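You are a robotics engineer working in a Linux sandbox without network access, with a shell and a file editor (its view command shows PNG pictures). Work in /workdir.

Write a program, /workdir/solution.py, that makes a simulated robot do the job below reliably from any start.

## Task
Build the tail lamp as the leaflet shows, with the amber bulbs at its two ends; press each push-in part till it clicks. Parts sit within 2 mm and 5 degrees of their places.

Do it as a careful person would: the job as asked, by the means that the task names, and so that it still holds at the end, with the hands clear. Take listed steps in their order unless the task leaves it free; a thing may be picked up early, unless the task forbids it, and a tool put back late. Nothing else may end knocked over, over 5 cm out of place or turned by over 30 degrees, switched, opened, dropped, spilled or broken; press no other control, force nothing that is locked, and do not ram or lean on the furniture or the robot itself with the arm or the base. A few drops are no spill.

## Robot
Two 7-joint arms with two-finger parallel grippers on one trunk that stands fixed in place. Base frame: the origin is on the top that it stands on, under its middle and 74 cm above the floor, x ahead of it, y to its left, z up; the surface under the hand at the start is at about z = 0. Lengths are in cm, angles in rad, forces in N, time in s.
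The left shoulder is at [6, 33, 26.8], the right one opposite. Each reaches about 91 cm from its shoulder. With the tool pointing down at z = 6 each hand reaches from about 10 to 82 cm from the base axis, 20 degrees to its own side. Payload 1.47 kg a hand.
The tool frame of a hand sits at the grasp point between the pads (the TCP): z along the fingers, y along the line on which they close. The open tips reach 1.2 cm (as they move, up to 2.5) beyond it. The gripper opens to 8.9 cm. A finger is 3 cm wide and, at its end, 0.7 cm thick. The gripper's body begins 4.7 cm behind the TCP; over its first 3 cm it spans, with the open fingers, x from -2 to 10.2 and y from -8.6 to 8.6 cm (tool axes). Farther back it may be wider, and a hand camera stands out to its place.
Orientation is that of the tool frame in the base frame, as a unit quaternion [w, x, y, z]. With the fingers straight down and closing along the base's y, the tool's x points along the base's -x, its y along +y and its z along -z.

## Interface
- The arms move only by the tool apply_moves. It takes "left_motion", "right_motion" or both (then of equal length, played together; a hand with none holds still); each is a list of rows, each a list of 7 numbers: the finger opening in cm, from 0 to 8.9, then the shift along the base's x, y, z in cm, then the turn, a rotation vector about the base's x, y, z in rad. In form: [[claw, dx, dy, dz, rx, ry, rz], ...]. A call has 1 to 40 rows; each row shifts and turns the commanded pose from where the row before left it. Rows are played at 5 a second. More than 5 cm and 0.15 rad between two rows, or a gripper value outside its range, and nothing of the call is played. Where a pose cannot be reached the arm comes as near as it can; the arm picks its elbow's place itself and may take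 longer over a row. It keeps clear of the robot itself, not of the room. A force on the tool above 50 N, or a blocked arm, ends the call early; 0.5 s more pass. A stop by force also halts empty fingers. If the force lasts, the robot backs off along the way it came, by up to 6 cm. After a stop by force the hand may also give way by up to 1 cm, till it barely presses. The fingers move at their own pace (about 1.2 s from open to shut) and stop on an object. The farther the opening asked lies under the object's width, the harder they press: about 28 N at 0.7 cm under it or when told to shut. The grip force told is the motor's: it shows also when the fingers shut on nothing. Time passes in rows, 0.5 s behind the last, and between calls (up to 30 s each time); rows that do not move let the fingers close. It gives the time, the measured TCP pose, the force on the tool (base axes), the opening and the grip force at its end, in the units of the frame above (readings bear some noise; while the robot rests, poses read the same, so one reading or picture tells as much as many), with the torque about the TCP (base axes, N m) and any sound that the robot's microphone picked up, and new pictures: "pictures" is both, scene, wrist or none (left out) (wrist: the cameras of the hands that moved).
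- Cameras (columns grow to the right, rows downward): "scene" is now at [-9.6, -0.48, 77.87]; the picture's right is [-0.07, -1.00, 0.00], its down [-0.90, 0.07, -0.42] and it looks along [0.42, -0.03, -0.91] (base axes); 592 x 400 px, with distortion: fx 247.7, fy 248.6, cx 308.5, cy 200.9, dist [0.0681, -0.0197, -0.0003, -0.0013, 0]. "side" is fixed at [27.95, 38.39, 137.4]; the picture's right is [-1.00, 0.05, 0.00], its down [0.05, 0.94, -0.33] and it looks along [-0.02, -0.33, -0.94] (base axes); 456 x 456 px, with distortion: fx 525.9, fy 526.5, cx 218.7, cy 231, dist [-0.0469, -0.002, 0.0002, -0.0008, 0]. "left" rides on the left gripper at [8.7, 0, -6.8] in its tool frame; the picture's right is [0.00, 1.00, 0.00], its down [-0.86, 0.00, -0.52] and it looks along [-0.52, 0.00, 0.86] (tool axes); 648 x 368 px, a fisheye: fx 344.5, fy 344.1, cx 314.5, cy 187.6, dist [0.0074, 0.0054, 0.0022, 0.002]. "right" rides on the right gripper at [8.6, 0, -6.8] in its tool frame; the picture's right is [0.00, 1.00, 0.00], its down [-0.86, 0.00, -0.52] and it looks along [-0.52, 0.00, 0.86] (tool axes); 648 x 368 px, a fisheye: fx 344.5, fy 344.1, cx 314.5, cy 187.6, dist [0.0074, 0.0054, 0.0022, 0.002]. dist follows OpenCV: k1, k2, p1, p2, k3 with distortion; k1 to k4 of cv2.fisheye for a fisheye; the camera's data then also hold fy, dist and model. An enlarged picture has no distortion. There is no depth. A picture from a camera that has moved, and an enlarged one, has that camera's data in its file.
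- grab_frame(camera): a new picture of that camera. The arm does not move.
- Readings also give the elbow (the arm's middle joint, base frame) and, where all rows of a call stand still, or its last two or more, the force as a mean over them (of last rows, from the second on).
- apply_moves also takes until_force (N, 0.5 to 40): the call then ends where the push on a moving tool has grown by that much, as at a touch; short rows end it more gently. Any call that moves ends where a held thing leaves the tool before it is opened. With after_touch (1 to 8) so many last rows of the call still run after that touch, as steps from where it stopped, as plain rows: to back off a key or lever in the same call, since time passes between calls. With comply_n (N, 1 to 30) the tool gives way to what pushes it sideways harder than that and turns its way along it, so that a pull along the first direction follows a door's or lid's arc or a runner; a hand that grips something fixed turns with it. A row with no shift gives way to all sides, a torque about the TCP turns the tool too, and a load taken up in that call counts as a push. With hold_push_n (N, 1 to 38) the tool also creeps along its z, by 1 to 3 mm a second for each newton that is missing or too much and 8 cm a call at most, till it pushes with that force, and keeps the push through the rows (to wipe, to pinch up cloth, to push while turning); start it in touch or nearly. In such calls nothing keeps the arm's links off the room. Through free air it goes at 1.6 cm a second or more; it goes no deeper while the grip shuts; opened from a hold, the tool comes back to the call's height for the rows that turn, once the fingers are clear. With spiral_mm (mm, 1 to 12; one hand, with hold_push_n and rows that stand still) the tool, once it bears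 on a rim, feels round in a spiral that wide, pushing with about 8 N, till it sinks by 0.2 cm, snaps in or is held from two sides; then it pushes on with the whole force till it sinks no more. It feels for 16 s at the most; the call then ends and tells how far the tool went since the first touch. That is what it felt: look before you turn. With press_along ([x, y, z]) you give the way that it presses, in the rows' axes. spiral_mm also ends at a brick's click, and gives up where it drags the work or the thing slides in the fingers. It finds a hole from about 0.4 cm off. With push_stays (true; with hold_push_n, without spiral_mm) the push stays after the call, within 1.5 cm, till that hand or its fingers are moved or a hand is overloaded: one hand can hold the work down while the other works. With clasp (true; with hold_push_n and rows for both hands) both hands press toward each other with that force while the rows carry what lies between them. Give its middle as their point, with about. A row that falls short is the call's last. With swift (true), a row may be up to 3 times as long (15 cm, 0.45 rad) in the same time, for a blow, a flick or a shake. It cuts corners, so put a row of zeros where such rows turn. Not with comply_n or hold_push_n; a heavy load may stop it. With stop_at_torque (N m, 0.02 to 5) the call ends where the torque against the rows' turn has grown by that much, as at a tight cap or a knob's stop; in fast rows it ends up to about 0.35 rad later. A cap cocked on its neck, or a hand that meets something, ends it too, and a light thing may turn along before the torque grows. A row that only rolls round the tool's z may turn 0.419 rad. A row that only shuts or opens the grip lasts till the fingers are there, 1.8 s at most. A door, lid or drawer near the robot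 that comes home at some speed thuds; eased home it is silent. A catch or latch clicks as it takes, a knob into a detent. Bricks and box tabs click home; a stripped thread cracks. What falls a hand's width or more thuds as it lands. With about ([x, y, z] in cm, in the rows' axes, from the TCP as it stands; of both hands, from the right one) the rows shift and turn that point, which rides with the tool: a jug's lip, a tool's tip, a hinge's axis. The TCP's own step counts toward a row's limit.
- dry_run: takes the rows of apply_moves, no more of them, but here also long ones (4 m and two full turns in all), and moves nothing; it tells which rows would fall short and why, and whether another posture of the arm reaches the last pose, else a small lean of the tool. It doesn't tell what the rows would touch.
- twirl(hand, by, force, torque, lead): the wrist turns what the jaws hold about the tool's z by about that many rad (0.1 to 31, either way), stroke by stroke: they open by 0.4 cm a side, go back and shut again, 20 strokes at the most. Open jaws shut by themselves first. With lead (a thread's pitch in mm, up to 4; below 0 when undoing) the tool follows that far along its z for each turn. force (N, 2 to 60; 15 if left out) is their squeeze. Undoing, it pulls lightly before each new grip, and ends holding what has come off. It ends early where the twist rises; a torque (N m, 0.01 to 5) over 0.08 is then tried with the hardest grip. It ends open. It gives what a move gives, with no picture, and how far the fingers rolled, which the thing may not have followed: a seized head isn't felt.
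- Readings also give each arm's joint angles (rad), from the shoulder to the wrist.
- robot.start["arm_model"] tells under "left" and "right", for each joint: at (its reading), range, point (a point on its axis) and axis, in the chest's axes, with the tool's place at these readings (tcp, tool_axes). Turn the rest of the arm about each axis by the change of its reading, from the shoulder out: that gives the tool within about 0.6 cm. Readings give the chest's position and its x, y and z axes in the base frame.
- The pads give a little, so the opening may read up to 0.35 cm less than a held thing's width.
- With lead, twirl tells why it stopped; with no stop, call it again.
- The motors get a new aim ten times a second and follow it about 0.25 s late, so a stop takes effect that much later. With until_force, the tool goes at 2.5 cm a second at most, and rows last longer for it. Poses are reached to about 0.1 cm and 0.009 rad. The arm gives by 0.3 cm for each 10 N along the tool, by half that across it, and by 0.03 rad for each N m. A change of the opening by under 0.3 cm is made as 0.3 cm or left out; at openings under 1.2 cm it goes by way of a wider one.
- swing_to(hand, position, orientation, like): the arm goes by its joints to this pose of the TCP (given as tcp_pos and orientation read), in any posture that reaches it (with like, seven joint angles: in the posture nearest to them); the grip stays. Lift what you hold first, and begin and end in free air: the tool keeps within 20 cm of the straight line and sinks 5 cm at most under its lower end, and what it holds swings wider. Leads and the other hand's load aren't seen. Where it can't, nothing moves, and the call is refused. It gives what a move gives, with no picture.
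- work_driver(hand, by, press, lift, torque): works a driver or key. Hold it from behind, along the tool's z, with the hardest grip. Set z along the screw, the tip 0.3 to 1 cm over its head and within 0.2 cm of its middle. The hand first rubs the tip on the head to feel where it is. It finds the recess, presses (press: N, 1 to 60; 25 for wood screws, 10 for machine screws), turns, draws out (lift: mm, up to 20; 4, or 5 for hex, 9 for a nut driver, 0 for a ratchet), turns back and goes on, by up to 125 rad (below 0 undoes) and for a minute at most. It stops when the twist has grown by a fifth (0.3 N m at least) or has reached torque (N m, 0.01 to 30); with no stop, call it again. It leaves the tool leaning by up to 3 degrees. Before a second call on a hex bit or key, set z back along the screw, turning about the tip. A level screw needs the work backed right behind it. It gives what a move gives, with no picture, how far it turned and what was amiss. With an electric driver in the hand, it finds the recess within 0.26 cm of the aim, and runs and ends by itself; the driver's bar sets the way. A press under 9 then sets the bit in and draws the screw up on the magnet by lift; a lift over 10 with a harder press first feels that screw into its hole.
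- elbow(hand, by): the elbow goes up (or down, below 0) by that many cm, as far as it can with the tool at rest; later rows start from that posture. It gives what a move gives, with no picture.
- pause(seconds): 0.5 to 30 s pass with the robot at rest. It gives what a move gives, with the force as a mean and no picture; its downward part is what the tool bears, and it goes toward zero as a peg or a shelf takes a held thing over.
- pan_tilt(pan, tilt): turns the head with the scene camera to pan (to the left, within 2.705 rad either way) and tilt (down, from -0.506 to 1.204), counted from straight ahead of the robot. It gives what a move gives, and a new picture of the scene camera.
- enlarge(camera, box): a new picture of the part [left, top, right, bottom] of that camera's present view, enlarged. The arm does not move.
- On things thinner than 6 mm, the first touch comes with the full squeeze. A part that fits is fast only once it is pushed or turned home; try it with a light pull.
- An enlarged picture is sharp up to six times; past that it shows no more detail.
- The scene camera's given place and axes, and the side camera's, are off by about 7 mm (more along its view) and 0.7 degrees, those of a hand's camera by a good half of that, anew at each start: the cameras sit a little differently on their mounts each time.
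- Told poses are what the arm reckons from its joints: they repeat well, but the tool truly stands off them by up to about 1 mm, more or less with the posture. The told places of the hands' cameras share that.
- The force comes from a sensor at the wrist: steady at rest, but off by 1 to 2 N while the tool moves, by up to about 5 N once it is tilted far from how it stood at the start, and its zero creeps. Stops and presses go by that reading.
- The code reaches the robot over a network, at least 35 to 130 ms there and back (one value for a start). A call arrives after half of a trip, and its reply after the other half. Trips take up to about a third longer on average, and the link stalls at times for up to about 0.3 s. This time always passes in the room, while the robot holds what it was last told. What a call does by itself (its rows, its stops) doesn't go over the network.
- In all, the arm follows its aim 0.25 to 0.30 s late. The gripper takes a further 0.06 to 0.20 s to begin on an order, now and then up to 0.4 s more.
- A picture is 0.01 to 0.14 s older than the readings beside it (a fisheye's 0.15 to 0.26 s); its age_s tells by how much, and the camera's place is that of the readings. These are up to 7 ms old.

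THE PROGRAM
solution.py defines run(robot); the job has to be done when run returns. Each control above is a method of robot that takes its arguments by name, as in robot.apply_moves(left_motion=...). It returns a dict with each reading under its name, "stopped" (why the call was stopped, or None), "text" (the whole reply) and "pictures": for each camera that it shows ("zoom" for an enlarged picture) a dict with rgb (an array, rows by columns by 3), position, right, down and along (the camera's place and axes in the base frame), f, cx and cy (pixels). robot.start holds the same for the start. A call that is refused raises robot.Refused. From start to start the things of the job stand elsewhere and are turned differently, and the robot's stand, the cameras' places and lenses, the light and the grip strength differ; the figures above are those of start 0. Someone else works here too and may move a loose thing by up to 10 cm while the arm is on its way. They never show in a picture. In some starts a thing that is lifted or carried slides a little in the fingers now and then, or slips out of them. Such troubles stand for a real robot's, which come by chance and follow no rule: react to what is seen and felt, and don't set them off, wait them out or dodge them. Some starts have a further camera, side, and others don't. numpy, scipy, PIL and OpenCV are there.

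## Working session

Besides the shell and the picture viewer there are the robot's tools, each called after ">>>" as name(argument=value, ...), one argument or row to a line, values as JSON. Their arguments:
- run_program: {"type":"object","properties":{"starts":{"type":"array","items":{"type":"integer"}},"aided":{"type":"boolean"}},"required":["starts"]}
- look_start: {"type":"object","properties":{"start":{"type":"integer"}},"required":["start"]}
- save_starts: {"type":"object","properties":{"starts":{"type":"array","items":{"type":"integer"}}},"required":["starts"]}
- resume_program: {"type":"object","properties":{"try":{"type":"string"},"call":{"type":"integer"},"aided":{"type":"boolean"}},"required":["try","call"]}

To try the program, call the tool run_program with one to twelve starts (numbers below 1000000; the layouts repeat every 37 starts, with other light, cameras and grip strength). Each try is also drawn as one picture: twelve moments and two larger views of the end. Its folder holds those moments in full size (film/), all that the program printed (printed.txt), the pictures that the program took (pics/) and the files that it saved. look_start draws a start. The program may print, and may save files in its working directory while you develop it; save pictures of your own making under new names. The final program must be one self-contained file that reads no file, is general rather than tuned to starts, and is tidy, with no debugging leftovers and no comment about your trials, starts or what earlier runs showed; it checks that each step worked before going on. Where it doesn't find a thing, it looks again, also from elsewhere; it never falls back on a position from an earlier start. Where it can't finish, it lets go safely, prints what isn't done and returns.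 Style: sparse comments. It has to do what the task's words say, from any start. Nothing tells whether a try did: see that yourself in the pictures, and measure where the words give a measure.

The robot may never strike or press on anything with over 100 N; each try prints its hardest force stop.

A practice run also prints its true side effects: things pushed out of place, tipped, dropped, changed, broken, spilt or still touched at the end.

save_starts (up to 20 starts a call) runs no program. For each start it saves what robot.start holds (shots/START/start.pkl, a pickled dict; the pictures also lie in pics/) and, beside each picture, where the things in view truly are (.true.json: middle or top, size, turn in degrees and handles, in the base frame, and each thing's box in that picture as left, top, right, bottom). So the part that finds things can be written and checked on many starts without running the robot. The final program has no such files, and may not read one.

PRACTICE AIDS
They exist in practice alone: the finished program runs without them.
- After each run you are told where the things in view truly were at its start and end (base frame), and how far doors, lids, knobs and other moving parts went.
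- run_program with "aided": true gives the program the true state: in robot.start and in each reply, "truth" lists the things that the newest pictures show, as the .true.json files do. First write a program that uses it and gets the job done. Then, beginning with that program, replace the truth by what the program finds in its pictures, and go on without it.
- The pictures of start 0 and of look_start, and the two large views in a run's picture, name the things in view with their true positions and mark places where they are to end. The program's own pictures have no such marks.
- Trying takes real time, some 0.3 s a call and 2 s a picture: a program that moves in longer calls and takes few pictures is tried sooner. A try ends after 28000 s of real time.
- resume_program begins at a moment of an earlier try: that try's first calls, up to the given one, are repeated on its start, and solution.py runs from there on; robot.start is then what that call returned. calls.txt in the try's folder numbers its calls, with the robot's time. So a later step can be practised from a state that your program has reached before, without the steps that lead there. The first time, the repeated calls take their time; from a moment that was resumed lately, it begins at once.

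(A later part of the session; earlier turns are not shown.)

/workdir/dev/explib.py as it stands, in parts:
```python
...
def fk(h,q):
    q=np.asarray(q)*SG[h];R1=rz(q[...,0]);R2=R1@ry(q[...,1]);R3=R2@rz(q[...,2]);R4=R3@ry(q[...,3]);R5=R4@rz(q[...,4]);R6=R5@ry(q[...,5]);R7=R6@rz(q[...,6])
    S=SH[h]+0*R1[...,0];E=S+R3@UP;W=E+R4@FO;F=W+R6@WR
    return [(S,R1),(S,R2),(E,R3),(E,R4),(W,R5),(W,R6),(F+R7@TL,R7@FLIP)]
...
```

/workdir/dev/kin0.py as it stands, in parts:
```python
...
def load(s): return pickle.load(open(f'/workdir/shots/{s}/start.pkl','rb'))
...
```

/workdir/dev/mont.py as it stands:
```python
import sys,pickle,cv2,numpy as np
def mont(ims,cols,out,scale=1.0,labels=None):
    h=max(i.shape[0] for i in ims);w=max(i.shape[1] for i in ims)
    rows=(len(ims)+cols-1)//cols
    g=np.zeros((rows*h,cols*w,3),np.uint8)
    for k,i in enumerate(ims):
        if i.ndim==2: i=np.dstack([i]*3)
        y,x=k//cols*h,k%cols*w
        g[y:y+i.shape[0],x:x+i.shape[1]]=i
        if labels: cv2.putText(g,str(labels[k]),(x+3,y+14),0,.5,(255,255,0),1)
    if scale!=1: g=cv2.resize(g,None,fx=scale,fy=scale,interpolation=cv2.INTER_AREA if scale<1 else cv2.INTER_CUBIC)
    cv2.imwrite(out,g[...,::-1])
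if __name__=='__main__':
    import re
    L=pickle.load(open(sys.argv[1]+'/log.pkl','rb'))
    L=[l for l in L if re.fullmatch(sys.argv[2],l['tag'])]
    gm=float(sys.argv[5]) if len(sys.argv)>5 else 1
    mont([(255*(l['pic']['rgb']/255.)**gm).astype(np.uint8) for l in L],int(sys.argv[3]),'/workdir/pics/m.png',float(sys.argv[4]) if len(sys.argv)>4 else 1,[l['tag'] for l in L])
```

View /workdir/pics/m.png

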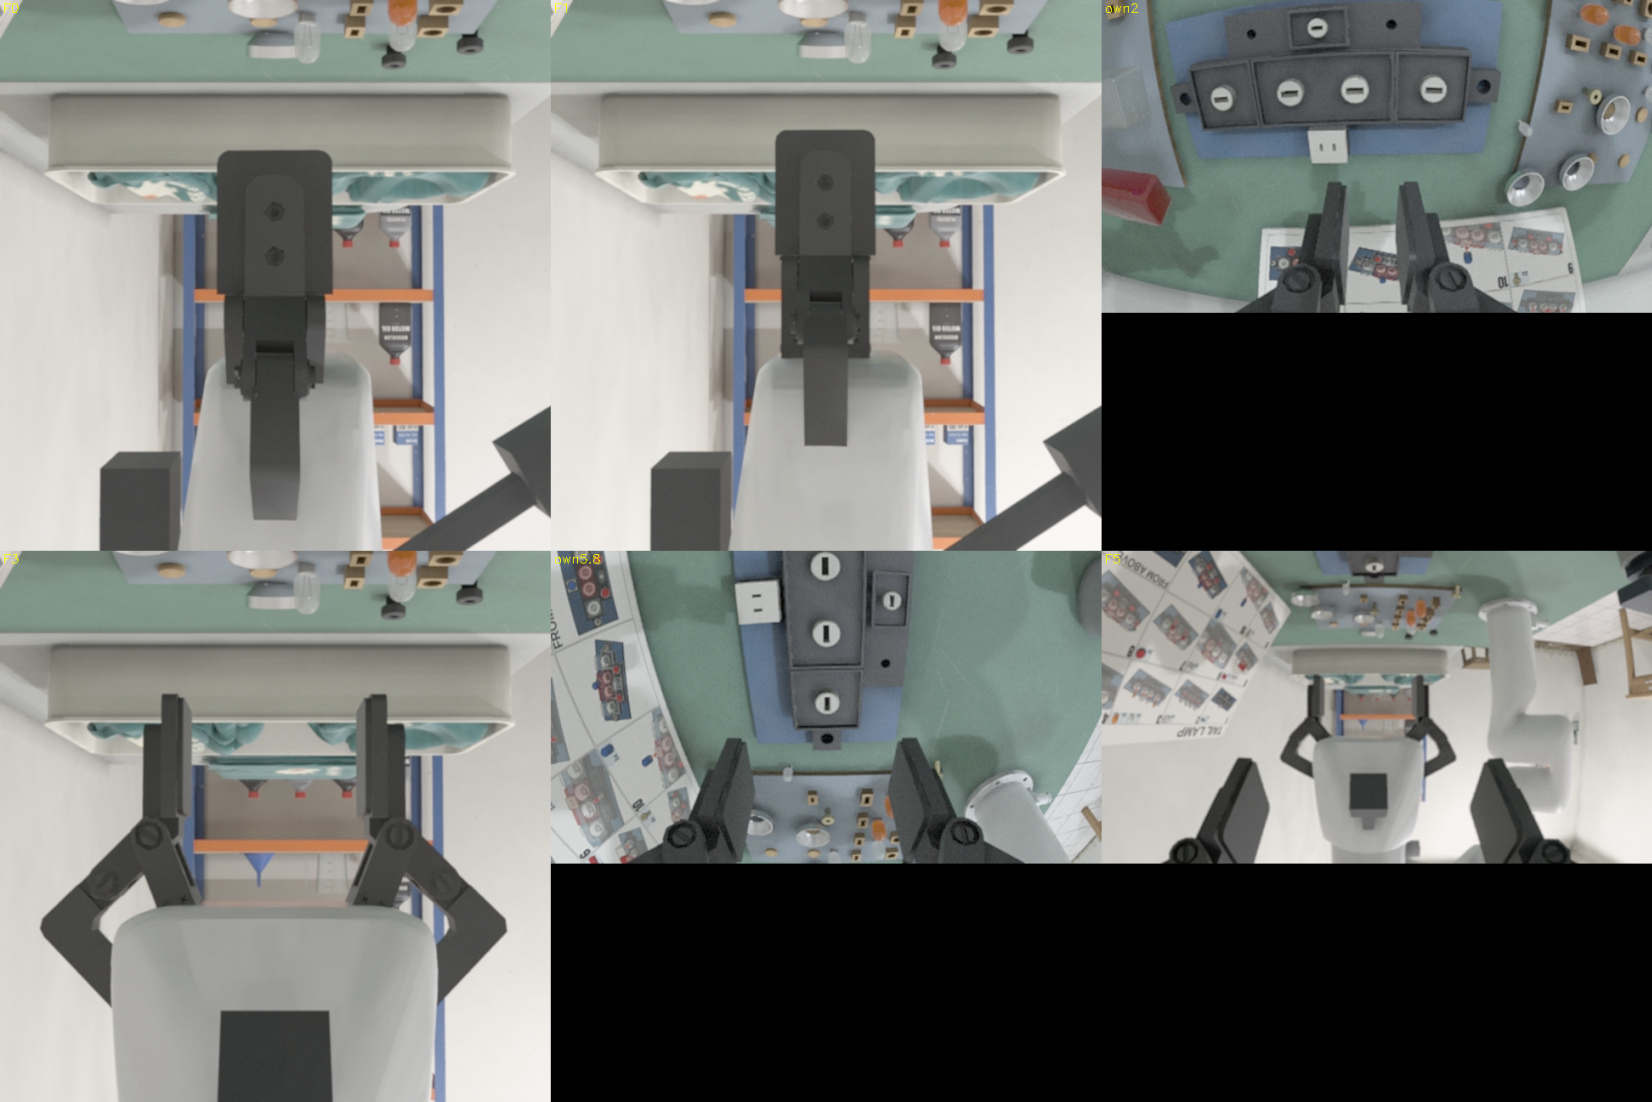

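```bash
cd /workdir; cat > dev/t.py <<'EOF'
exec(open('/workdir/dev/explib.py').read())
np.set_printoptions(precision=4,suppress=True,linewidth=150)
for s in(9,2,4):
    L=pickle.load(open(f'/workdir/runs/006_start{s}/log.pkl','rb'))
    for h in('left','right'):
        o=[]
        for l in L:
            if l['cam']!=h: continue
            st=l['state'];q=st[h+'_orientation'];R=Rot.from_quat([*q[1:],q[0]]).as_matrix();p=l['pic']
            o.append([*(R.T@(p['position']-st[h+'_tcp_pos'])),*(R.T@p['along']),*(R.T@p['right'])])
        print(s,h,np.mean(o,0),np.std(o,0)[[0,1,2,3]],p['f'],p['cx'],p['cy'])
for s in range(0,20,3):
    d=pickle.load(open(f'/workdir/shots/{s}/start.pkl','rb'))
    print([(d['pictures'][h]['position']-d[h+'_tcp_pos'],d['pictures'][h]['cx']) for h in('left','right')])
EOF
python3 dev/t.py
mkdir -p src; cat > src/a_geom.py <<'EOF'
"""Builds the tail lamp: finds every part by fitting its shape to the pictures, then fits them in the leaflet's order."""
import cv2
import numpy as np
from scipy.spatial import ConvexHull
from scipy.spatial.transform import Rotation

X, Y, Z = np.eye(3)
TAU = 2 * np.pi


# ---------------------------------------------------------------- geometry (cm, rad; poses are 4 x 4)

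def turn(vector):
    return cv2.Rodrigues(np.asarray(vector, float))[0]


def rotvec(R):
    return Rotation.from_matrix(R).as_rotvec()


def pose(position=(0, 0, 0), R=None):
    T = np.eye(4)
    T[:3, 3] = position
    if R is not None:
        T[:3, :3] = R
    return T


def inv(T):
    return pose(-T[:3, :3].T @ T[:3, 3], T[:3, :3].T)


def move(T, points):
    return np.asarray(points, float) @ T[:3, :3].T + T[:3, 3]


def shifted(T, by):
    return pose(T[:3, 3] + by, T[:3, :3])


def nudged(T, step):
    return T @ pose(step[:3], turn(step[3:]))


def difference(A, B):
    D = inv(A) @ B
    return np.r_[D[:3, 3], rotvec(D[:3, :3])]


def norm(v):
    return np.linalg.norm(v, axis=-1)


def unit(v):
    return v / np.maximum(norm(v), 1e-9)[..., None]


def wrap(angle, period=TAU):
    return (angle + period / 2) % period - period / 2


def heading(T):
    return np.arctan2(T[1, 0], T[0, 0])


def tilt(T):
    return np.arccos(np.clip(T[2, 2], -1, 1))


def ring(r, z, x=0.0, y=0.0, n=48):
    a = np.arange(n) * TAU / n
    return np.c_[x + r * np.cos(a), y + r * np.sin(a), np.full(n, z)]


def lathe(*profile, x=0.0, y=0.0, n=48):
    return np.vstack([ring(r, z, x, y, n) for r, z in profile])


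def oblong(hx, hy, z, x=0.0, y=0.0, r=0.0):
    a = np.linspace(0, TAU / 4, 6 if r else 1)
    corners = [np.c_[sx * (hx - r) + r * np.cos(a + k * TAU / 4), sy * (hy - r) + r * np.sin(a + k * TAU / 4)]
               for k, (sx, sy) in enumerate(((1, 1), (-1, 1), (-1, -1), (1, -1)))]
    flat = np.vstack(corners) + (x, y)
    return np.c_[flat, np.full(len(flat), z)]


def block(hx, hy, z0, z1, x=0.0, y=0.0, r=0.0):
    return np.vstack([oblong(hx, hy, z0, x, y, r), oblong(hx, hy, z1, x, y, r)])


def along(corners, step, closed=True):
    """Evenly spaced points on a polyline, with the line's direction at each."""
    line = np.vstack([corners, corners[:1]]) if closed else np.asarray(corners, float)
    legs = np.diff(line, axis=0)
    ends = np.r_[0, np.cumsum(norm(legs))]
    n = max(2, int(ends[-1] / step))
    at = (np.arange(n) + 0.5) * ends[-1] / n
    k = np.searchsorted(ends, at) - 1
    ways = unit(legs[k])
    return line[k] + ways * (at - ends[k])[:, None], ways


class Solid:
    """A convex piece of a shape."""

    def __init__(self, corners, drawn=True):
        hull = ConvexHull(corners)
        self.corners, self.drawn = corners[hull.vertices], drawn
        self.planes = np.unique(hull.equations.round(5), axis=0)
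        self.middle = self.corners.mean(0)
        self.radius = norm(self.corners - self.middle).max()

    def silhouette(self, eye):
        ahead = unit(self.middle - eye)
        side = unit(np.cross(ahead, (0.13, 0.27, 0.95) if abs(ahead[2]) < 0.8 else X))
        seen = (self.corners - eye) @ np.c_[side, np.cross(ahead, side), ahead]
        flat = (1000 * seen[:, :2] / np.maximum(seen[:, 2:], 0.1)).astype(np.float32)
        return self.corners[cv2.convexHull(flat, returnPoints=False)[:, 0]]

    def hides(self, eye, points, margin=-0.015):
        rays = points - eye
        out = norm(np.cross(unit(rays), self.middle - eye)) < self.radius + abs(margin)
        if out.any():
            room = margin - self.planes[:, :3] @ eye - self.planes[:, 3]
            rate = rays[out] @ self.planes[:, :3].T
            t = room / np.where(np.abs(rate) < 1e-9, 1e-9, rate)
            first = np.where(rate < -1e-9, t, 0).max(1)
            out[out] = first < np.minimum(np.where(rate > -1e-9, t, 1).min(1), 1)
        return out

    def depth(self, points):
        return -(points @ self.planes[:, :3].T + self.planes[:, 3]).max(1)


class Shape:
    """Convex solids, whose silhouettes show as edges, and further closed curves that do."""

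    def __init__(self, solids, curves=(), hidden=()):
        self.solids = [Solid(s) for s in solids] + [Solid(s, False) for s in hidden]
        self.curves = list(curves)
        self.corners = np.vstack([s.corners for s in self.solids])
        self.middle = (self.corners.min(0) + self.corners.max(0)) / 2
        self.radius = norm(self.corners - self.middle).max()

    def hides(self, eye, points, margin=-0.015):
        return np.any([s.hides(eye, points, margin) for s in self.solids], axis=0)

    def edges(self, eye, step):
        lines = [along(s.silhouette(eye), step) for s in self.solids if s.drawn] + [along(c, step) for c in self.curves]
        points, ways = (np.vstack(x) for x in zip(*lines))
        seen = ~self.hides(eye, points)
        return points[seen], ways[seen]
EOF
cat > dev/vb.py <<'EOF'
# offline measuring helpers
exec(open('/workdir/src/a_geom.py').read())
import pickle,sys
sys.path.insert(0,'/workdir/dev')
from mont import mont
from scipy.optimize import least_squares
np.set_printoptions(precision=3,suppress=True,linewidth=170)
class V:
    def __init__(s,l,mount=np.eye(4)):
        p=l['pic'];s.tag=l['tag'];s.hand=l['cam'];s.rgb=p['rgb'];s.f=p['f'];s.c=np.array([p['cx'],p['cy']])
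        U,_,W=np.linalg.svd(np.c_[p['right'],p['down'],p['along']]);s.told=pose(p['position'],U@W);s.pose=s.told@mount;s.state=l['state']
        s.img=cv2.GaussianBlur(s.rgb.astype(np.float32),(0,0),0.8)
    def proj(s,P,T=None):
        c=move(inv(s.pose if T is None else T),P);return s.f*c[...,:2]/c[...,2:]+s.c
    def ray(s,uv): return s.pose[:3,:3]@np.r_[(np.array(uv)-s.c)/s.f,1]
    def rect(s,T,xs,ys):
        A,B=np.meshgrid(xs,ys);uv=s.proj(move(T,np.stack([A,B,0*A],-1))).astype(np.float32)
        return cv2.remap(s.rgb,uv[...,0],uv[...,1],cv2.INTER_CUBIC)
def seek(v,uv,n,R):
    t=np.arange(-R-1,R+1.01,.5);tg=np.c_[-n[:,1],n[:,0]];prof=0
    for k in(-1.5,0,1.5):
        g=(uv[:,None]+n[:,None]*t[None,:,None]+k*tg[:,None]).astype(np.float32)
        prof=prof+cv2.remap(v.img,g[...,0],g[...,1],1,borderMode=cv2.BORDER_REPLICATE)/3
    d=norm(prof[:,2:]-prof[:,:-2]);t=t[1:-1]
    pk=(d[:,1:-1]>=d[:,2:])&(d[:,1:-1]>d[:,:-2])
    sc=pk*np.sqrt(d[:,1:-1])*np.exp(-.5*(t[1:-1]/(R*.6))**2);i=sc.argmax(1)+1;r=np.arange(len(d))
    a,b,c=d[r,i-1],d[r,i],d[r,i+1];off=t[i]+.25*(a-c)/np.minimum(a-2*b+c,-1e-6)
    inside=((uv>R+2)&(uv<np.array(v.rgb.shape[1::-1])-R-3)).all(1)
    return off,b*(sc.max(1)>0)*inside
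def draw(v,P,col=(255,0,255),im=None):
    im=v.rgb.copy() if im is None else im
    for u in v.proj(P):
        if abs(u).max()<5000: cv2.circle(im,tuple((u*8).round().astype(int)),5,col,-1,cv2.LINE_AA,3)
    return im
def logs(run): return pickle.load(open(f'/workdir/runs/{run}/log.pkl','rb'))
EOF
cat > dev/cal1.py <<'EOF'
exec(open('/workdir/dev/vb.py').read())
import json
# sockets + relay block + holes only
names='a b zs rs ss zq rq hv hu zl rh tu zt rt ry zr hr sl sw'.split()
g0=dict(zip(names,[2.8,9.3,3.8,1.0,-5.4,3.7,.7,-5.4,5.85,3.0,.42,14.4,2.5,.65,5.7,3.2,1.7,.72,.26]))
def curves(g):
    C=[]
    for x in(-g['b'],-g['a'],g['a'],g['b']): C+=[ring(g['rs'],g['zs'],x,0,24),rect(g['sl'],g['sw'],g['zs'],x,0)]
    C+=[ring(g['rq'],g['zq'],0,g['ss'],16),rect(g['hr'],g['hr'],g['zr'],0,g['ry'],6)]
    for s in(-1,1): C+=[ring(g['rh'],g['zl'],s*g['hu'],g['hv'],12),ring(g['rt'],g['zt'],s*g['tu'],0,12)]
    P=np.vstack([c if not isinstance(c,tuple) else c[0] for c in C]);W=np.vstack([unit(np.roll(c,-1,0)-np.roll(c,1,0)) if not isinstance(c,tuple) else c[1] for c in C])
    return P,W
def rect(hx,hy,z,x,y,n=2):
    c=oblong(hx,hy,z,x,y);t=np.linspace(.3,.7,n) if n==2 else np.linspace(.15,.85,n)
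    return np.vstack([c[i]+(c[(i+1)%4]-c[i])*t[:,None] for i in range(4)]),np.vstack([np.tile(unit(c[(i+1)%4]-c[i]),(n,1)) for i in range(4)])
S={9:(34.5,4,-89),2:(35.5,-.9,78),4:(33.5,-4.1,178)}
sets=[]
for s,(x,y,a) in S.items():
    L=logs(f'006_start{s}')
    H=pose([x,y,0],turn(Z*np.radians(a)))
    for h in 'lr':
        sets.append(dict(s=s,h=h,v=[V(l) for l in L if l['tag'].startswith('C'+h)],H=H,m=np.zeros(6),d=np.zeros((6,3))))
def blobs(v):
    g=v.rgb.min(2).astype(np.float32);return g
def prj(v,st,P,x,k):
    return v.proj(move(nudged(st['H'],[x[6],x[7],0,0,0,x[8]]),P)+x[9+3*k:12+3*k],nudged(v.told,x[:6]))
if __name__=='__main__':
  g=dict(g0)
  for st in sets:
    # coarse: match socket blobs
    obs=[]
    C=np.array([[-9.3,0,3.5],[-2.8,0,3.5],[2.8,0,3.5],[9.3,0,3.5],[0,-5.4,3.5]])
    for k,v in enumerate(st['v']):
        m=(v.rgb.min(2)>150).astype(np.uint8);m=cv2.morphologyEx(m,cv2.MORPH_CLOSE,np.ones((15,15)));n,lab,stt,cen=cv2.connectedComponentsWithStats(m)
        for c in C:
            u=v.proj(move(st['H'],c));d=norm(cen-u)+1e3*((stt[:,4]<300)|(stt[:,4]>4000));
            if d.min()<30: obs.append((k,c,cen[d.argmin()]))
    pri=np.r_[[.4]*3,[.007]*3,.3,.3,.02,[.05]*18]
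    st['x']=least_squares(lambda x:np.r_[np.concatenate([(prj(st['v'][k],st,c,x,k)-u)/3 for k,c,u in obs]),x/pri],np.zeros(27),loss='soft_l1').x
  for it,R in enumerate((6,5,4,3,2,2)):
    P,W=curves(g)
    for st in sets:
        st['o']=[]
        for k,v in enumerate(st['v']):
            u=prj(v,st,P,st['x'],k);t=unit(prj(v,st,P+.01*W,st['x'],k)-u);n=np.c_[-t[:,1],t[:,0]]
            off,w=seek(v,u,n,R);st['o'].append((u+n*off[:,None],n,np.minimum(w/20,1)))
    def res(st,x,P): return np.r_[np.concatenate([((prj(v,st,P,x,k)-o[0])*o[1]).sum(1)*o[2]/.7 for k,(v,o) in enumerate(zip(st['v'],st['o']))]),x/pri]
    def allres(z):
        P,_=curves(dict(zip(names,z[:len(names)])))
        return np.concatenate([res(st,z[len(names)+27*i:len(names)+27*i+27],P) for i,st in enumerate(sets)]+[[(z[2]-3.8)*1000]])
    z=np.r_[[g[n] for n in names],np.concatenate([st['x'] for st in sets])]
    for _ in range(3):
        r=allres(z);J=np.stack([(allres(z+1e-5*e)-r)/1e-5 for e in np.eye(len(z))],1);w=1/(1+(r/(R/2))**2);w[-1]=1
        z-=np.linalg.solve(J.T@(J*w[:,None]),J.T@(w*r))
    g=dict(zip(names,z))
    for i,st in enumerate(sets): st['x']=z[len(names)+27*i:len(names)+27*i+27]
    print(R,np.median(abs(r[r!=0]))*.7)
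  print({k:round(float(v),3) for k,v in g.items()})
  for st in sets: print(st['s'],st['h'],st['x'][:3],st['x'][3:6]*1000,st['x'][6:9],'\n    ',np.round(st['x'][9:],2))
  pickle.dump([{k:v for k,v in st.items() if k in('s','h','x','H')} for st in sets],open('/workdir/dev/cal1.pkl','wb'))
  st=sets[2];P,W=curves(g);ims=[]
  for k in(0,1,5):
    v=st['v'][k];x=st['x'];v.pose=nudged(v.told,x[:6]);ims.append(draw(v,move(nudged(st['H'],[x[6],x[7],0,0,0,x[8]]),P)+x[9+3*k:12+3*k]))
  mont(ims,3,'/workdir/pics/m.png')
EOF
time python3 dev/cal1.py
```

```text
9 left [ 8.6786  0.037  -6.6243 -0.5174  0.0007  0.8558 -0.0001  1.     -0.001 ] [0.0424 0.0464 0.021  0.0009] 1578.2 -115.1 -149.7
9 right [ 8.6507  0.0162 -6.7645 -0.5177  0.0001  0.8556 -0.0001  1.     -0.0001] [0.0496 0.0761 0.0133 0.0009] 489.0 323.8 331.7
2 left [ 8.6262  0.0543 -6.6428 -0.5169 -0.0002  0.856   0.0005  1.      0.0005] [0.0526 0.0564 0.0112 0.0005] 1578.2 -115.1 -149.7
2 right [ 8.6453  0.0437 -6.7546 -0.5173 -0.0003  0.8558 -0.      1.      0.0004] [0.0642 0.0717 0.0175 0.0004] 489.0 323.8 331.7
4 left [ 8.6382  0.017  -6.6754 -0.5168 -0.001   0.8561 -0.0005  1.      0.0008] [0.0337 0.0341 0.0204 0.0007] 1578.2 -115.1 -149.7
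4 right [ 8.6384  0.0202 -6.7618 -0.5166 -0.0006  0.8562 -0.0001  1.      0.0006] [0.057  0.0601 0.0134 0.0007] 489.0 323.8 331.7
[(array([-8.66, -0.07,  6.64]), 314.5), (array([-8.61, -0.09,  6.78]), 314.5)]
[(array([-8.59,  0.03,  6.66]), 314.5), (array([-8.57,  0.04,  6.77]), 314.5)]
[(array([-8.72, -0.07,  6.65]), 314.5), (array([-8.7 , -0.08,  6.76]), 314.5)]
[(array([-8.65,  0.05,  6.63]), 314.5), (array([-8.63,  0.09,  6.76]), 314.5)]
[(array([-8.66, -0.07,  6.62]), 314.5), (array([-8.68, -0.07,  6.74]), 314.5)]
[(array([-8.67, -0.06,  6.68]), 314.5), (array([-8.66, -0.09,  6.8 ]), 314.5)]
[(array([-8.68,  0.07,  6.61]), 314.5), (array([-8.96,  0.09,  6.63]), 314.5)]
6 0.4036676529654789
5 0.1991255151450283
4 0.18758292067498286
3 0.17699779532356935
2 0.1604664771818486
2 0.16002459950381942
{'a': 2.767, 'b': 9.36, 'zs': 3.8, 'rs': 1.112, 'ss': -5.333, 'zq': 3.588, 'rq': 0.762, 'hv': -5.335, 'hu': 5.837, 'zl': 2.873, 'rh': 0.424, 'tu': 14.392, 'zt': 2.47, 'rt': 0.7, 'ry': 5.532, 'zr': 3.372, 'hr': 1.716, 'sl': 0.741, 'sw': 0.273}
9 l [-0.196  0.676 -0.011] [-3.44   4.265 -0.594] [-0.135 -0.024  0.008] 
     [-0.    0.01  0.01  0.   -0.01  0.02 -0.01  0.01  0.    0.01 -0.   -0.04  0.11 -0.02 -0.02 -0.05  0.01 -0.01]
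9 r [-0.022  0.26  -0.474] [ 2.097 -1.356 -1.784] [-0.134  0.025  0.006] 
     [ 0.   -0.01  0.01  0.01  0.02 -0.02 -0.01 -0.01 -0.01  0.   -0.    0.01  0.02  0.01 -0.03 -0.03 -0.01  0.01]
2 l [-0.068  0.248 -1.034] [ 3.647 -3.561  3.452] [-0.005  0.059 -0.003] 
     [ 0.   -0.   -0.01 -0.01 -0.01 -0.01 -0.01  0.01  0.    0.01  0.01 -0.    0.09 -0.   -0.02 -0.09 -0.    0.02]
2 r [ 0.175  0.295 -0.035] [ 2.336  5.104 -1.233] [ 0.079 -0.029 -0.004] 
     [-0.01  0.    0.03  0.   -0.01 -0.    0.01  0.01 -0.02  0.   -0.   -0.01  0.03 -0.   -0.02 -0.06  0.    0.01]
4 l [ 0.217  0.058 -0.062] [0.532 0.226 1.653] [ 0.013 -0.103 -0.003] 
     [ 0.    0.02 -0.05  0.   -0.01  0.01  0.01  0.    0.03 -0.02 -0.01  0.    0.05  0.   -0.01 -0.02 -0.01 -0.02]
4 r [-0.154 -0.074 -0.012] [ 1.32  -2.315  8.478] [ 0.004 -0.003 -0.005] 
     [ 0.   -0.   -0.    0.    0.    0.03 -0.01 -0.01  0.01  0.02  0.01 -0.02  0.    0.   -0.02 -0.02 -0.   -0.01]
real	0m14.599s
user	0m16.269s
sys	0m0.397s
```

View /workdir/pics/m.png

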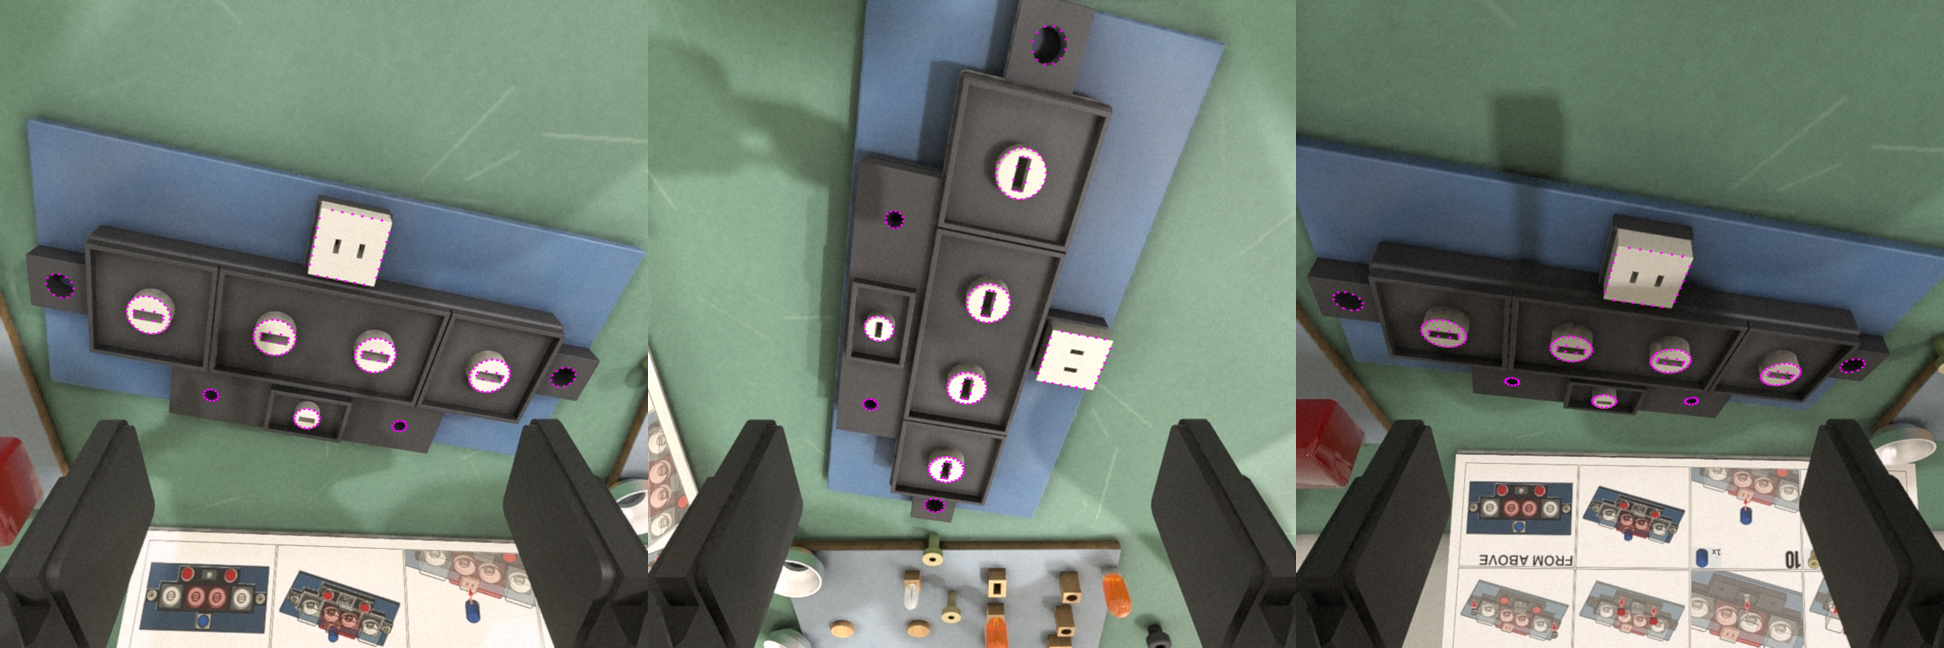

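```bash
cd /workdir; cat > dev/t.py <<'EOF'
exec(open('/workdir/dev/explib.py').read())
np.set_printoptions(precision=3,suppress=True,linewidth=150)
for run in('006_start9','006_start2','005_start9'):
    L=pickle.load(open(f'/workdir/runs/{run}/log.pkl','rb'))
    for h in('left','right'):
        A=[];b=[];e=[];er=[]
        for l in L:
            if l['cam']!=h or l['tag'][0] in 'GoF': continue
            st=l['state'];p=l['pic'];R=np.c_[p['right'],p['down'],p['along']]@CAM_R.T
            q=st[h+'_orientation'];R2=Rot.from_quat([*q[1:],q[0]]).as_matrix()
            A.append(np.c_[R,np.eye(3)]);b.append(p['position']-st[h+'_tcp_pos'])
            e.append(fk(h,st[h+'_joint angles'])[-1][0]-st[h+'_tcp_pos']);er.append(Rot.from_matrix(R@R2.T).as_rotvec())
        A=np.vstack(A);b=np.concatenate(b);x=np.linalg.lstsq(A,b)[0]
        print(run,h,x,'res',(A@x-b).reshape(-1,3).std(0),'fk-tcp',np.mean(e,0),np.std(e,0),'rot',np.mean(er,0)*1e3,np.std(er,0)*1e3)
EOF
python3 dev/t.py
```

```text
006_start9 left [ 8.712 -0.006 -6.749  0.035  0.073 -0.117] res [0.01  0.006 0.013] fk-tcp [0.01  0.008 0.009] [0.025 0.045 0.036] rot [ 1.875 -0.269  0.085] [0.762 0.961 0.673]
006_start9 right [ 8.658 -0.015 -6.79   0.024  0.095 -0.026] res [0.003 0.012 0.017] fk-tcp [-0.001  0.001  0.015] [0.038 0.042 0.034] rot [ 1.175 -0.116 -0.114] [0.525 0.577 0.907]
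006_start2 left [ 8.669  0.008 -6.788  0.05   0.064 -0.154] res [0.012 0.017 0.011] fk-tcp [-0.012  0.004  0.007] [0.02  0.037 0.042] rot [-0.492 -0.009  0.589] [0.805 0.85  0.383]
006_start2 right [ 8.658  0.011 -6.731  0.035  0.089  0.021] res [0.01  0.017 0.012] fk-tcp [-0.005 -0.014 -0.01 ] [0.02  0.039 0.032] rot [-0.488  0.067  0.067] [0.509 0.56  0.491]
005_start9 left [ 8.733 -0.009 -6.673  0.034  0.05  -0.037] res [0.009 0.018 0.019] fk-tcp [ 0.017 -0.001  0.01 ] [0.038 0.011 0.023] rot [ 1.63  -0.502  0.235] [0.388 0.958 0.757]
005_start9 right [ 8.651  0.013 -6.799  0.001  0.1   -0.044] res [0.016 0.015 0.018] fk-tcp [0.001 0.013 0.018] [0.014 0.033 0.022] rot [ 1.71  -0.035 -1.093] [0.74  0.361 0.75 ]
```

```bash
cd /workdir; cat > dev/t.py <<'EOF'
exec(open('/workdir/dev/vb.py').read())
L={l['tag']:l for l in logs('006_start9')};M={l['tag']:l for l in logs('005_start9')}
g=lambda im:(255*(im/255.)**.55).astype(np.uint8)
a=cv2.resize(g(L['Cl0']['pic']['rgb'][400:,:240]),None,fx=2.6,fy=2.6,interpolation=cv2.INTER_CUBIC)
b=g(L['off']['pic']['rgb']);c=cv2.resize(g(M['F3']['pic']['rgb'][150:370,130:290]),None,fx=2.9,fy=2.9,interpolation=cv2.INTER_CUBIC)
mont([a,b,c],3,'/workdir/pics/m.png',.8)
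EOF
python3 dev/t.py
```

```text
(no output)
```

View /workdir/pics/m.png

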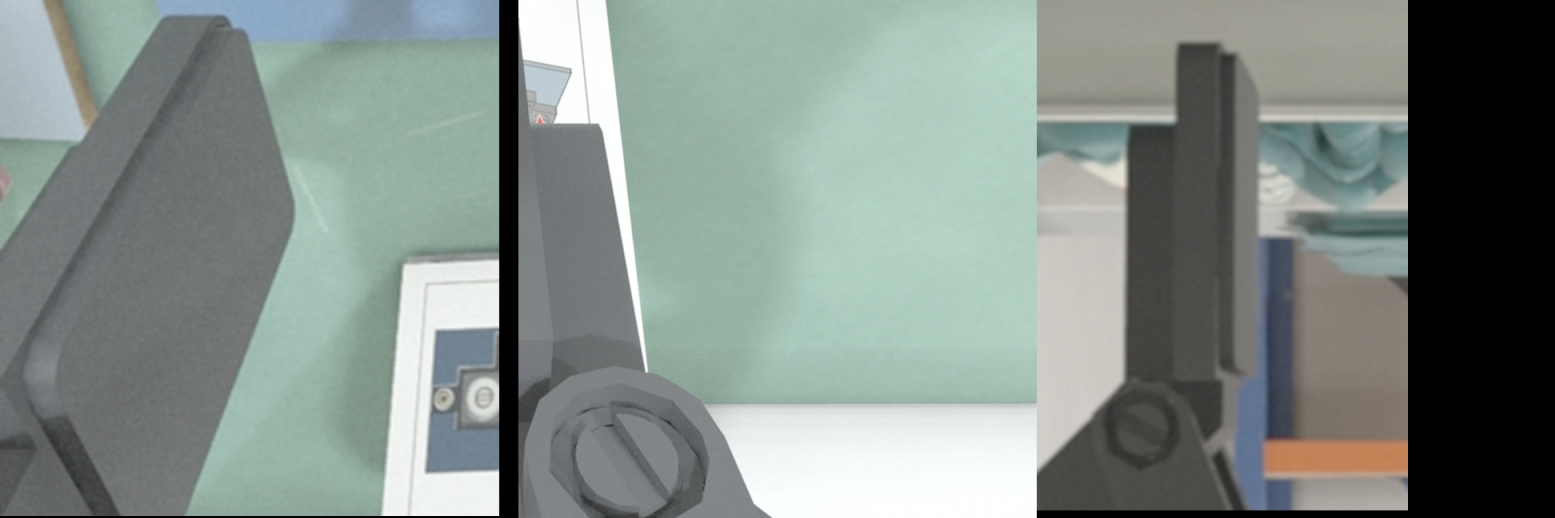

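```bash
cd /workdir; cat >> dev/vb.py <<'EOF'
from scipy.spatial import cKDTree
def outline2d(v,shape,T,step,cam=None):
    cam=v.pose if cam is None else cam
    P,W=shape.edges(move(inv(T),cam[:3,3]),step);u=v.proj(move(T,P),cam);t=unit(v.proj(move(T,P+.01*W),cam)-u)
    return u,np.c_[-t[:,1],t[:,0]],move(T,P)
def shapefit(scene,x0,sig,radii=(5,4,3,2,2),step=.15,mask=None,quiet=False):
    """scene(x)->list of (view,shape,T,campose). fits x"""
    x=np.array(x0,float);x0=x.copy();sig=np.array(sig,float)
    for R in radii:
        S=scene(x);obs=[]
        for v,sh,T,cam in S:
            u,n,P=outline2d(v,sh,T,step,cam);off,w=seek(v,u,n,R)
            if mask: w=w*mask(v,sh,P)
            k=w>4;obs.append((u[k],n[k],off[k],np.minimum(w[k]/20,1)))
        def disp(S2):
            o=[]
            for (v,sh,T,cam),(u,n,_,_),old in zip(S2,obs,S):
                if len(u)==0 or (sh is old[1] and (T==old[2]).all() and (cam is None or (cam==old[3]).all())): o.append(np.zeros(len(u)));continue
                u2,n2,_=outline2d(v,sh,T,step,cam);d,i=cKDTree(u2).query(u);o.append(((u2[i]-u)*n2[i]).sum(1)*np.sign((n2[i]*n).sum(1))*(abs((n2[i]*n).sum(1))>.97)*(d<1.5))
            return np.concatenate(o)
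        J=np.stack([disp(scene(x+e*min(.002,s/20)))/min(.002,s/20) for e,s in zip(np.eye(len(x)),sig)],1)
        off=np.concatenate([o[2] for o in obs]);w0=np.concatenate([o[3] for o in obs]);d=np.zeros(len(x))
        for k in range(6):
            w=w0/(1+((off-J@d)/(R/(2+k)))**2)**2
            Hs=J.T@(J*w[:,None])+np.diag(1/sig**2);d=np.linalg.solve(Hs,J.T@(w*off)+(x0-x)/sig**2)
        x+=d
    if not quiet: print('n',len(off),'med',np.median(abs(off-J@d)))
    return x,np.sqrt(np.diag(np.linalg.inv(Hs)))*.5
EOF
cat > dev/cal2.py <<'EOF'
exec(open('/workdir/dev/vb.py').read())
import functools
sets=pickle.load(open('/workdir/dev/cal1.pkl','rb'))
st=sets[0];x=st['x'];H=nudged(st['H'],[x[6],x[7],0,0,0,x[8]]);M=nudged(np.eye(4),x[:6])
vs=[V(l,M) for l in logs('004_start9') if l['tag'][0]=='H' and 'z' in l['tag']]
G=dict(a=2.767,b=9.36,zs=3.8,rs=1.11,ss=-5.33,zq=3.59,rq=.76,hu=5.84,zl=2.87,rh=.42,tu=14.4,zt=2.47,rt=.7,ry=5.53,zr=3.37,hr=1.71,sl=.74,sw=.27,
 ql=.49,qw=.19,bu=.6,bl=.38,bw=.13,zp=1.0,px=15.95,py=7.8,tx=16,ty=1.5,lx=8.3,ly=7.3,zrim=3.4,mx=6.15,my=3.25,rw=.3,ex=3.25,sx=2.4,sy=1.6,zsr=3.4,zf=2.87,zw=2.4)
def housing(g):
    globals().update({'_'+k:v for k,v in g.items()})
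    S=[];C=[]
    for x in(-_b,-_a,_a,_b): S.append(lathe((_rs,_zf),(_rs,_zs),x=x,n=24));C+=[oblong(_sl,_sw,_zs,x),ring(_rs,_zs,x,n=24)]
    S+=[lathe((_rq,_zf),(_rq,_zq),y=_ss,n=24),block(_hr,_hr,_zw,_zr,0,_ry)];C+=[oblong(_ql,_qw,_zq,0,_ss),oblong(_hr,_hr,_zr,0,_ry)]
    for s in(-1,1):
        C+=[ring(_rh,_zl,s*_hu,_ss),ring(_rt,_zt,s*_tu),oblong(_bw,_bl,_zr,s*_bu,_ry),oblong(_ex-_rw,_my-_rw,_zrim,s*_b),oblong(_ex,_my,_zrim,s*_b)]
    C+=[oblong(_mx-_rw,_my-_rw,_zrim),oblong(_mx,_my,_zrim),oblong(_sx,_sy,_zsr,0,_ss),oblong(_sx-_rw,_sy-_rw,_zsr,0,_ss)]
    S+=[block(_px,_py,0,_zp),block(_tx,_ty,_zp,_zt),block(_lx,(_ly-3)/2,_zp,_zl,0,-(_ly+3)/2)]
    return Shape(S,C,[block(_b+_ex,_my,_zp,_zf),block(_hr,_hr+.5,_zp,_zw,0,_ry-.5)])
names=list(G)
hs=functools.lru_cache(4)(lambda t:housing(dict(zip(names,t))))
n=len(names)
def scene(x): return [(v,hs(tuple(x[:n])),H,nudged(v.pose,x[n+6*i:n+6*i+6])) for i,v in enumerate(vs)]
sig=[.003 if k in('a','b','zs','ss','tu','zt','ry') else .2 for k in names]+([.1]*3+[.002]*3)*len(vs)
x,e=shapefit(scene,list(G.values())+[0]*6*len(vs),sig,(7,5,4,3,2),.25)
print(' '.join(f'{k}={v:.2f}({s:.2f})' for k,v,s in zip(names,x,e)));print(x[n:].reshape(-1,6)[:,:3].ravel())
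ims=[]
for v,sh,T,cam in scene(x):
    v.pose=cam;ims.append(draw(v,outline2d(v,sh,T,.25)[2],im=(255*(v.rgb/255.)**.7).astype(np.uint8)))
mont([ims[i] for i in(0,1,4,5)],2,'/workdir/pics/m.png',1.15)
EOF
time python3 dev/cal2.py
```

```text
n 5373 med 0.22169606719015184
a=2.77(0.00) b=9.36(0.00) zs=3.80(0.00) rs=1.12(0.00) ss=-5.33(0.00) zq=3.62(0.01) rq=0.76(0.00) hu=5.83(0.00) zl=2.88(0.01) rh=0.44(0.00) tu=14.40(0.00) zt=2.47(0.00) rt=0.71(0.00) ry=5.53(0.00) zr=3.38(0.00) hr=1.71(0.00) sl=0.74(0.00) sw=0.28(0.00) ql=0.48(0.01) qw=0.20(0.01) bu=0.60(0.00) bl=0.36(0.01) bw=0.14(0.00) zp=1.05(0.01) px=16.07(0.00) py=7.80(0.00) tx=15.99(0.00) ty=1.49(0.00) lx=8.24(0.00) ly=7.23(0.00) zrim=3.47(0.00) mx=6.14(0.00) my=3.21(0.00) rw=0.23(0.00) ex=3.22(0.00) sx=2.41(0.00) sy=1.60(0.00) zsr=3.50(0.00) zf=2.90(0.00) zw=2.19(0.01)
[ 0.077 -0.158  0.005  0.038 -0.152  0.052 -0.061 -0.123  0.007 -0.102  0.06   0.075  0.     0.023  0.113  0.067  0.04   0.046]
real	0m19.893s
user	0m20.460s
sys	0m0.136s
```

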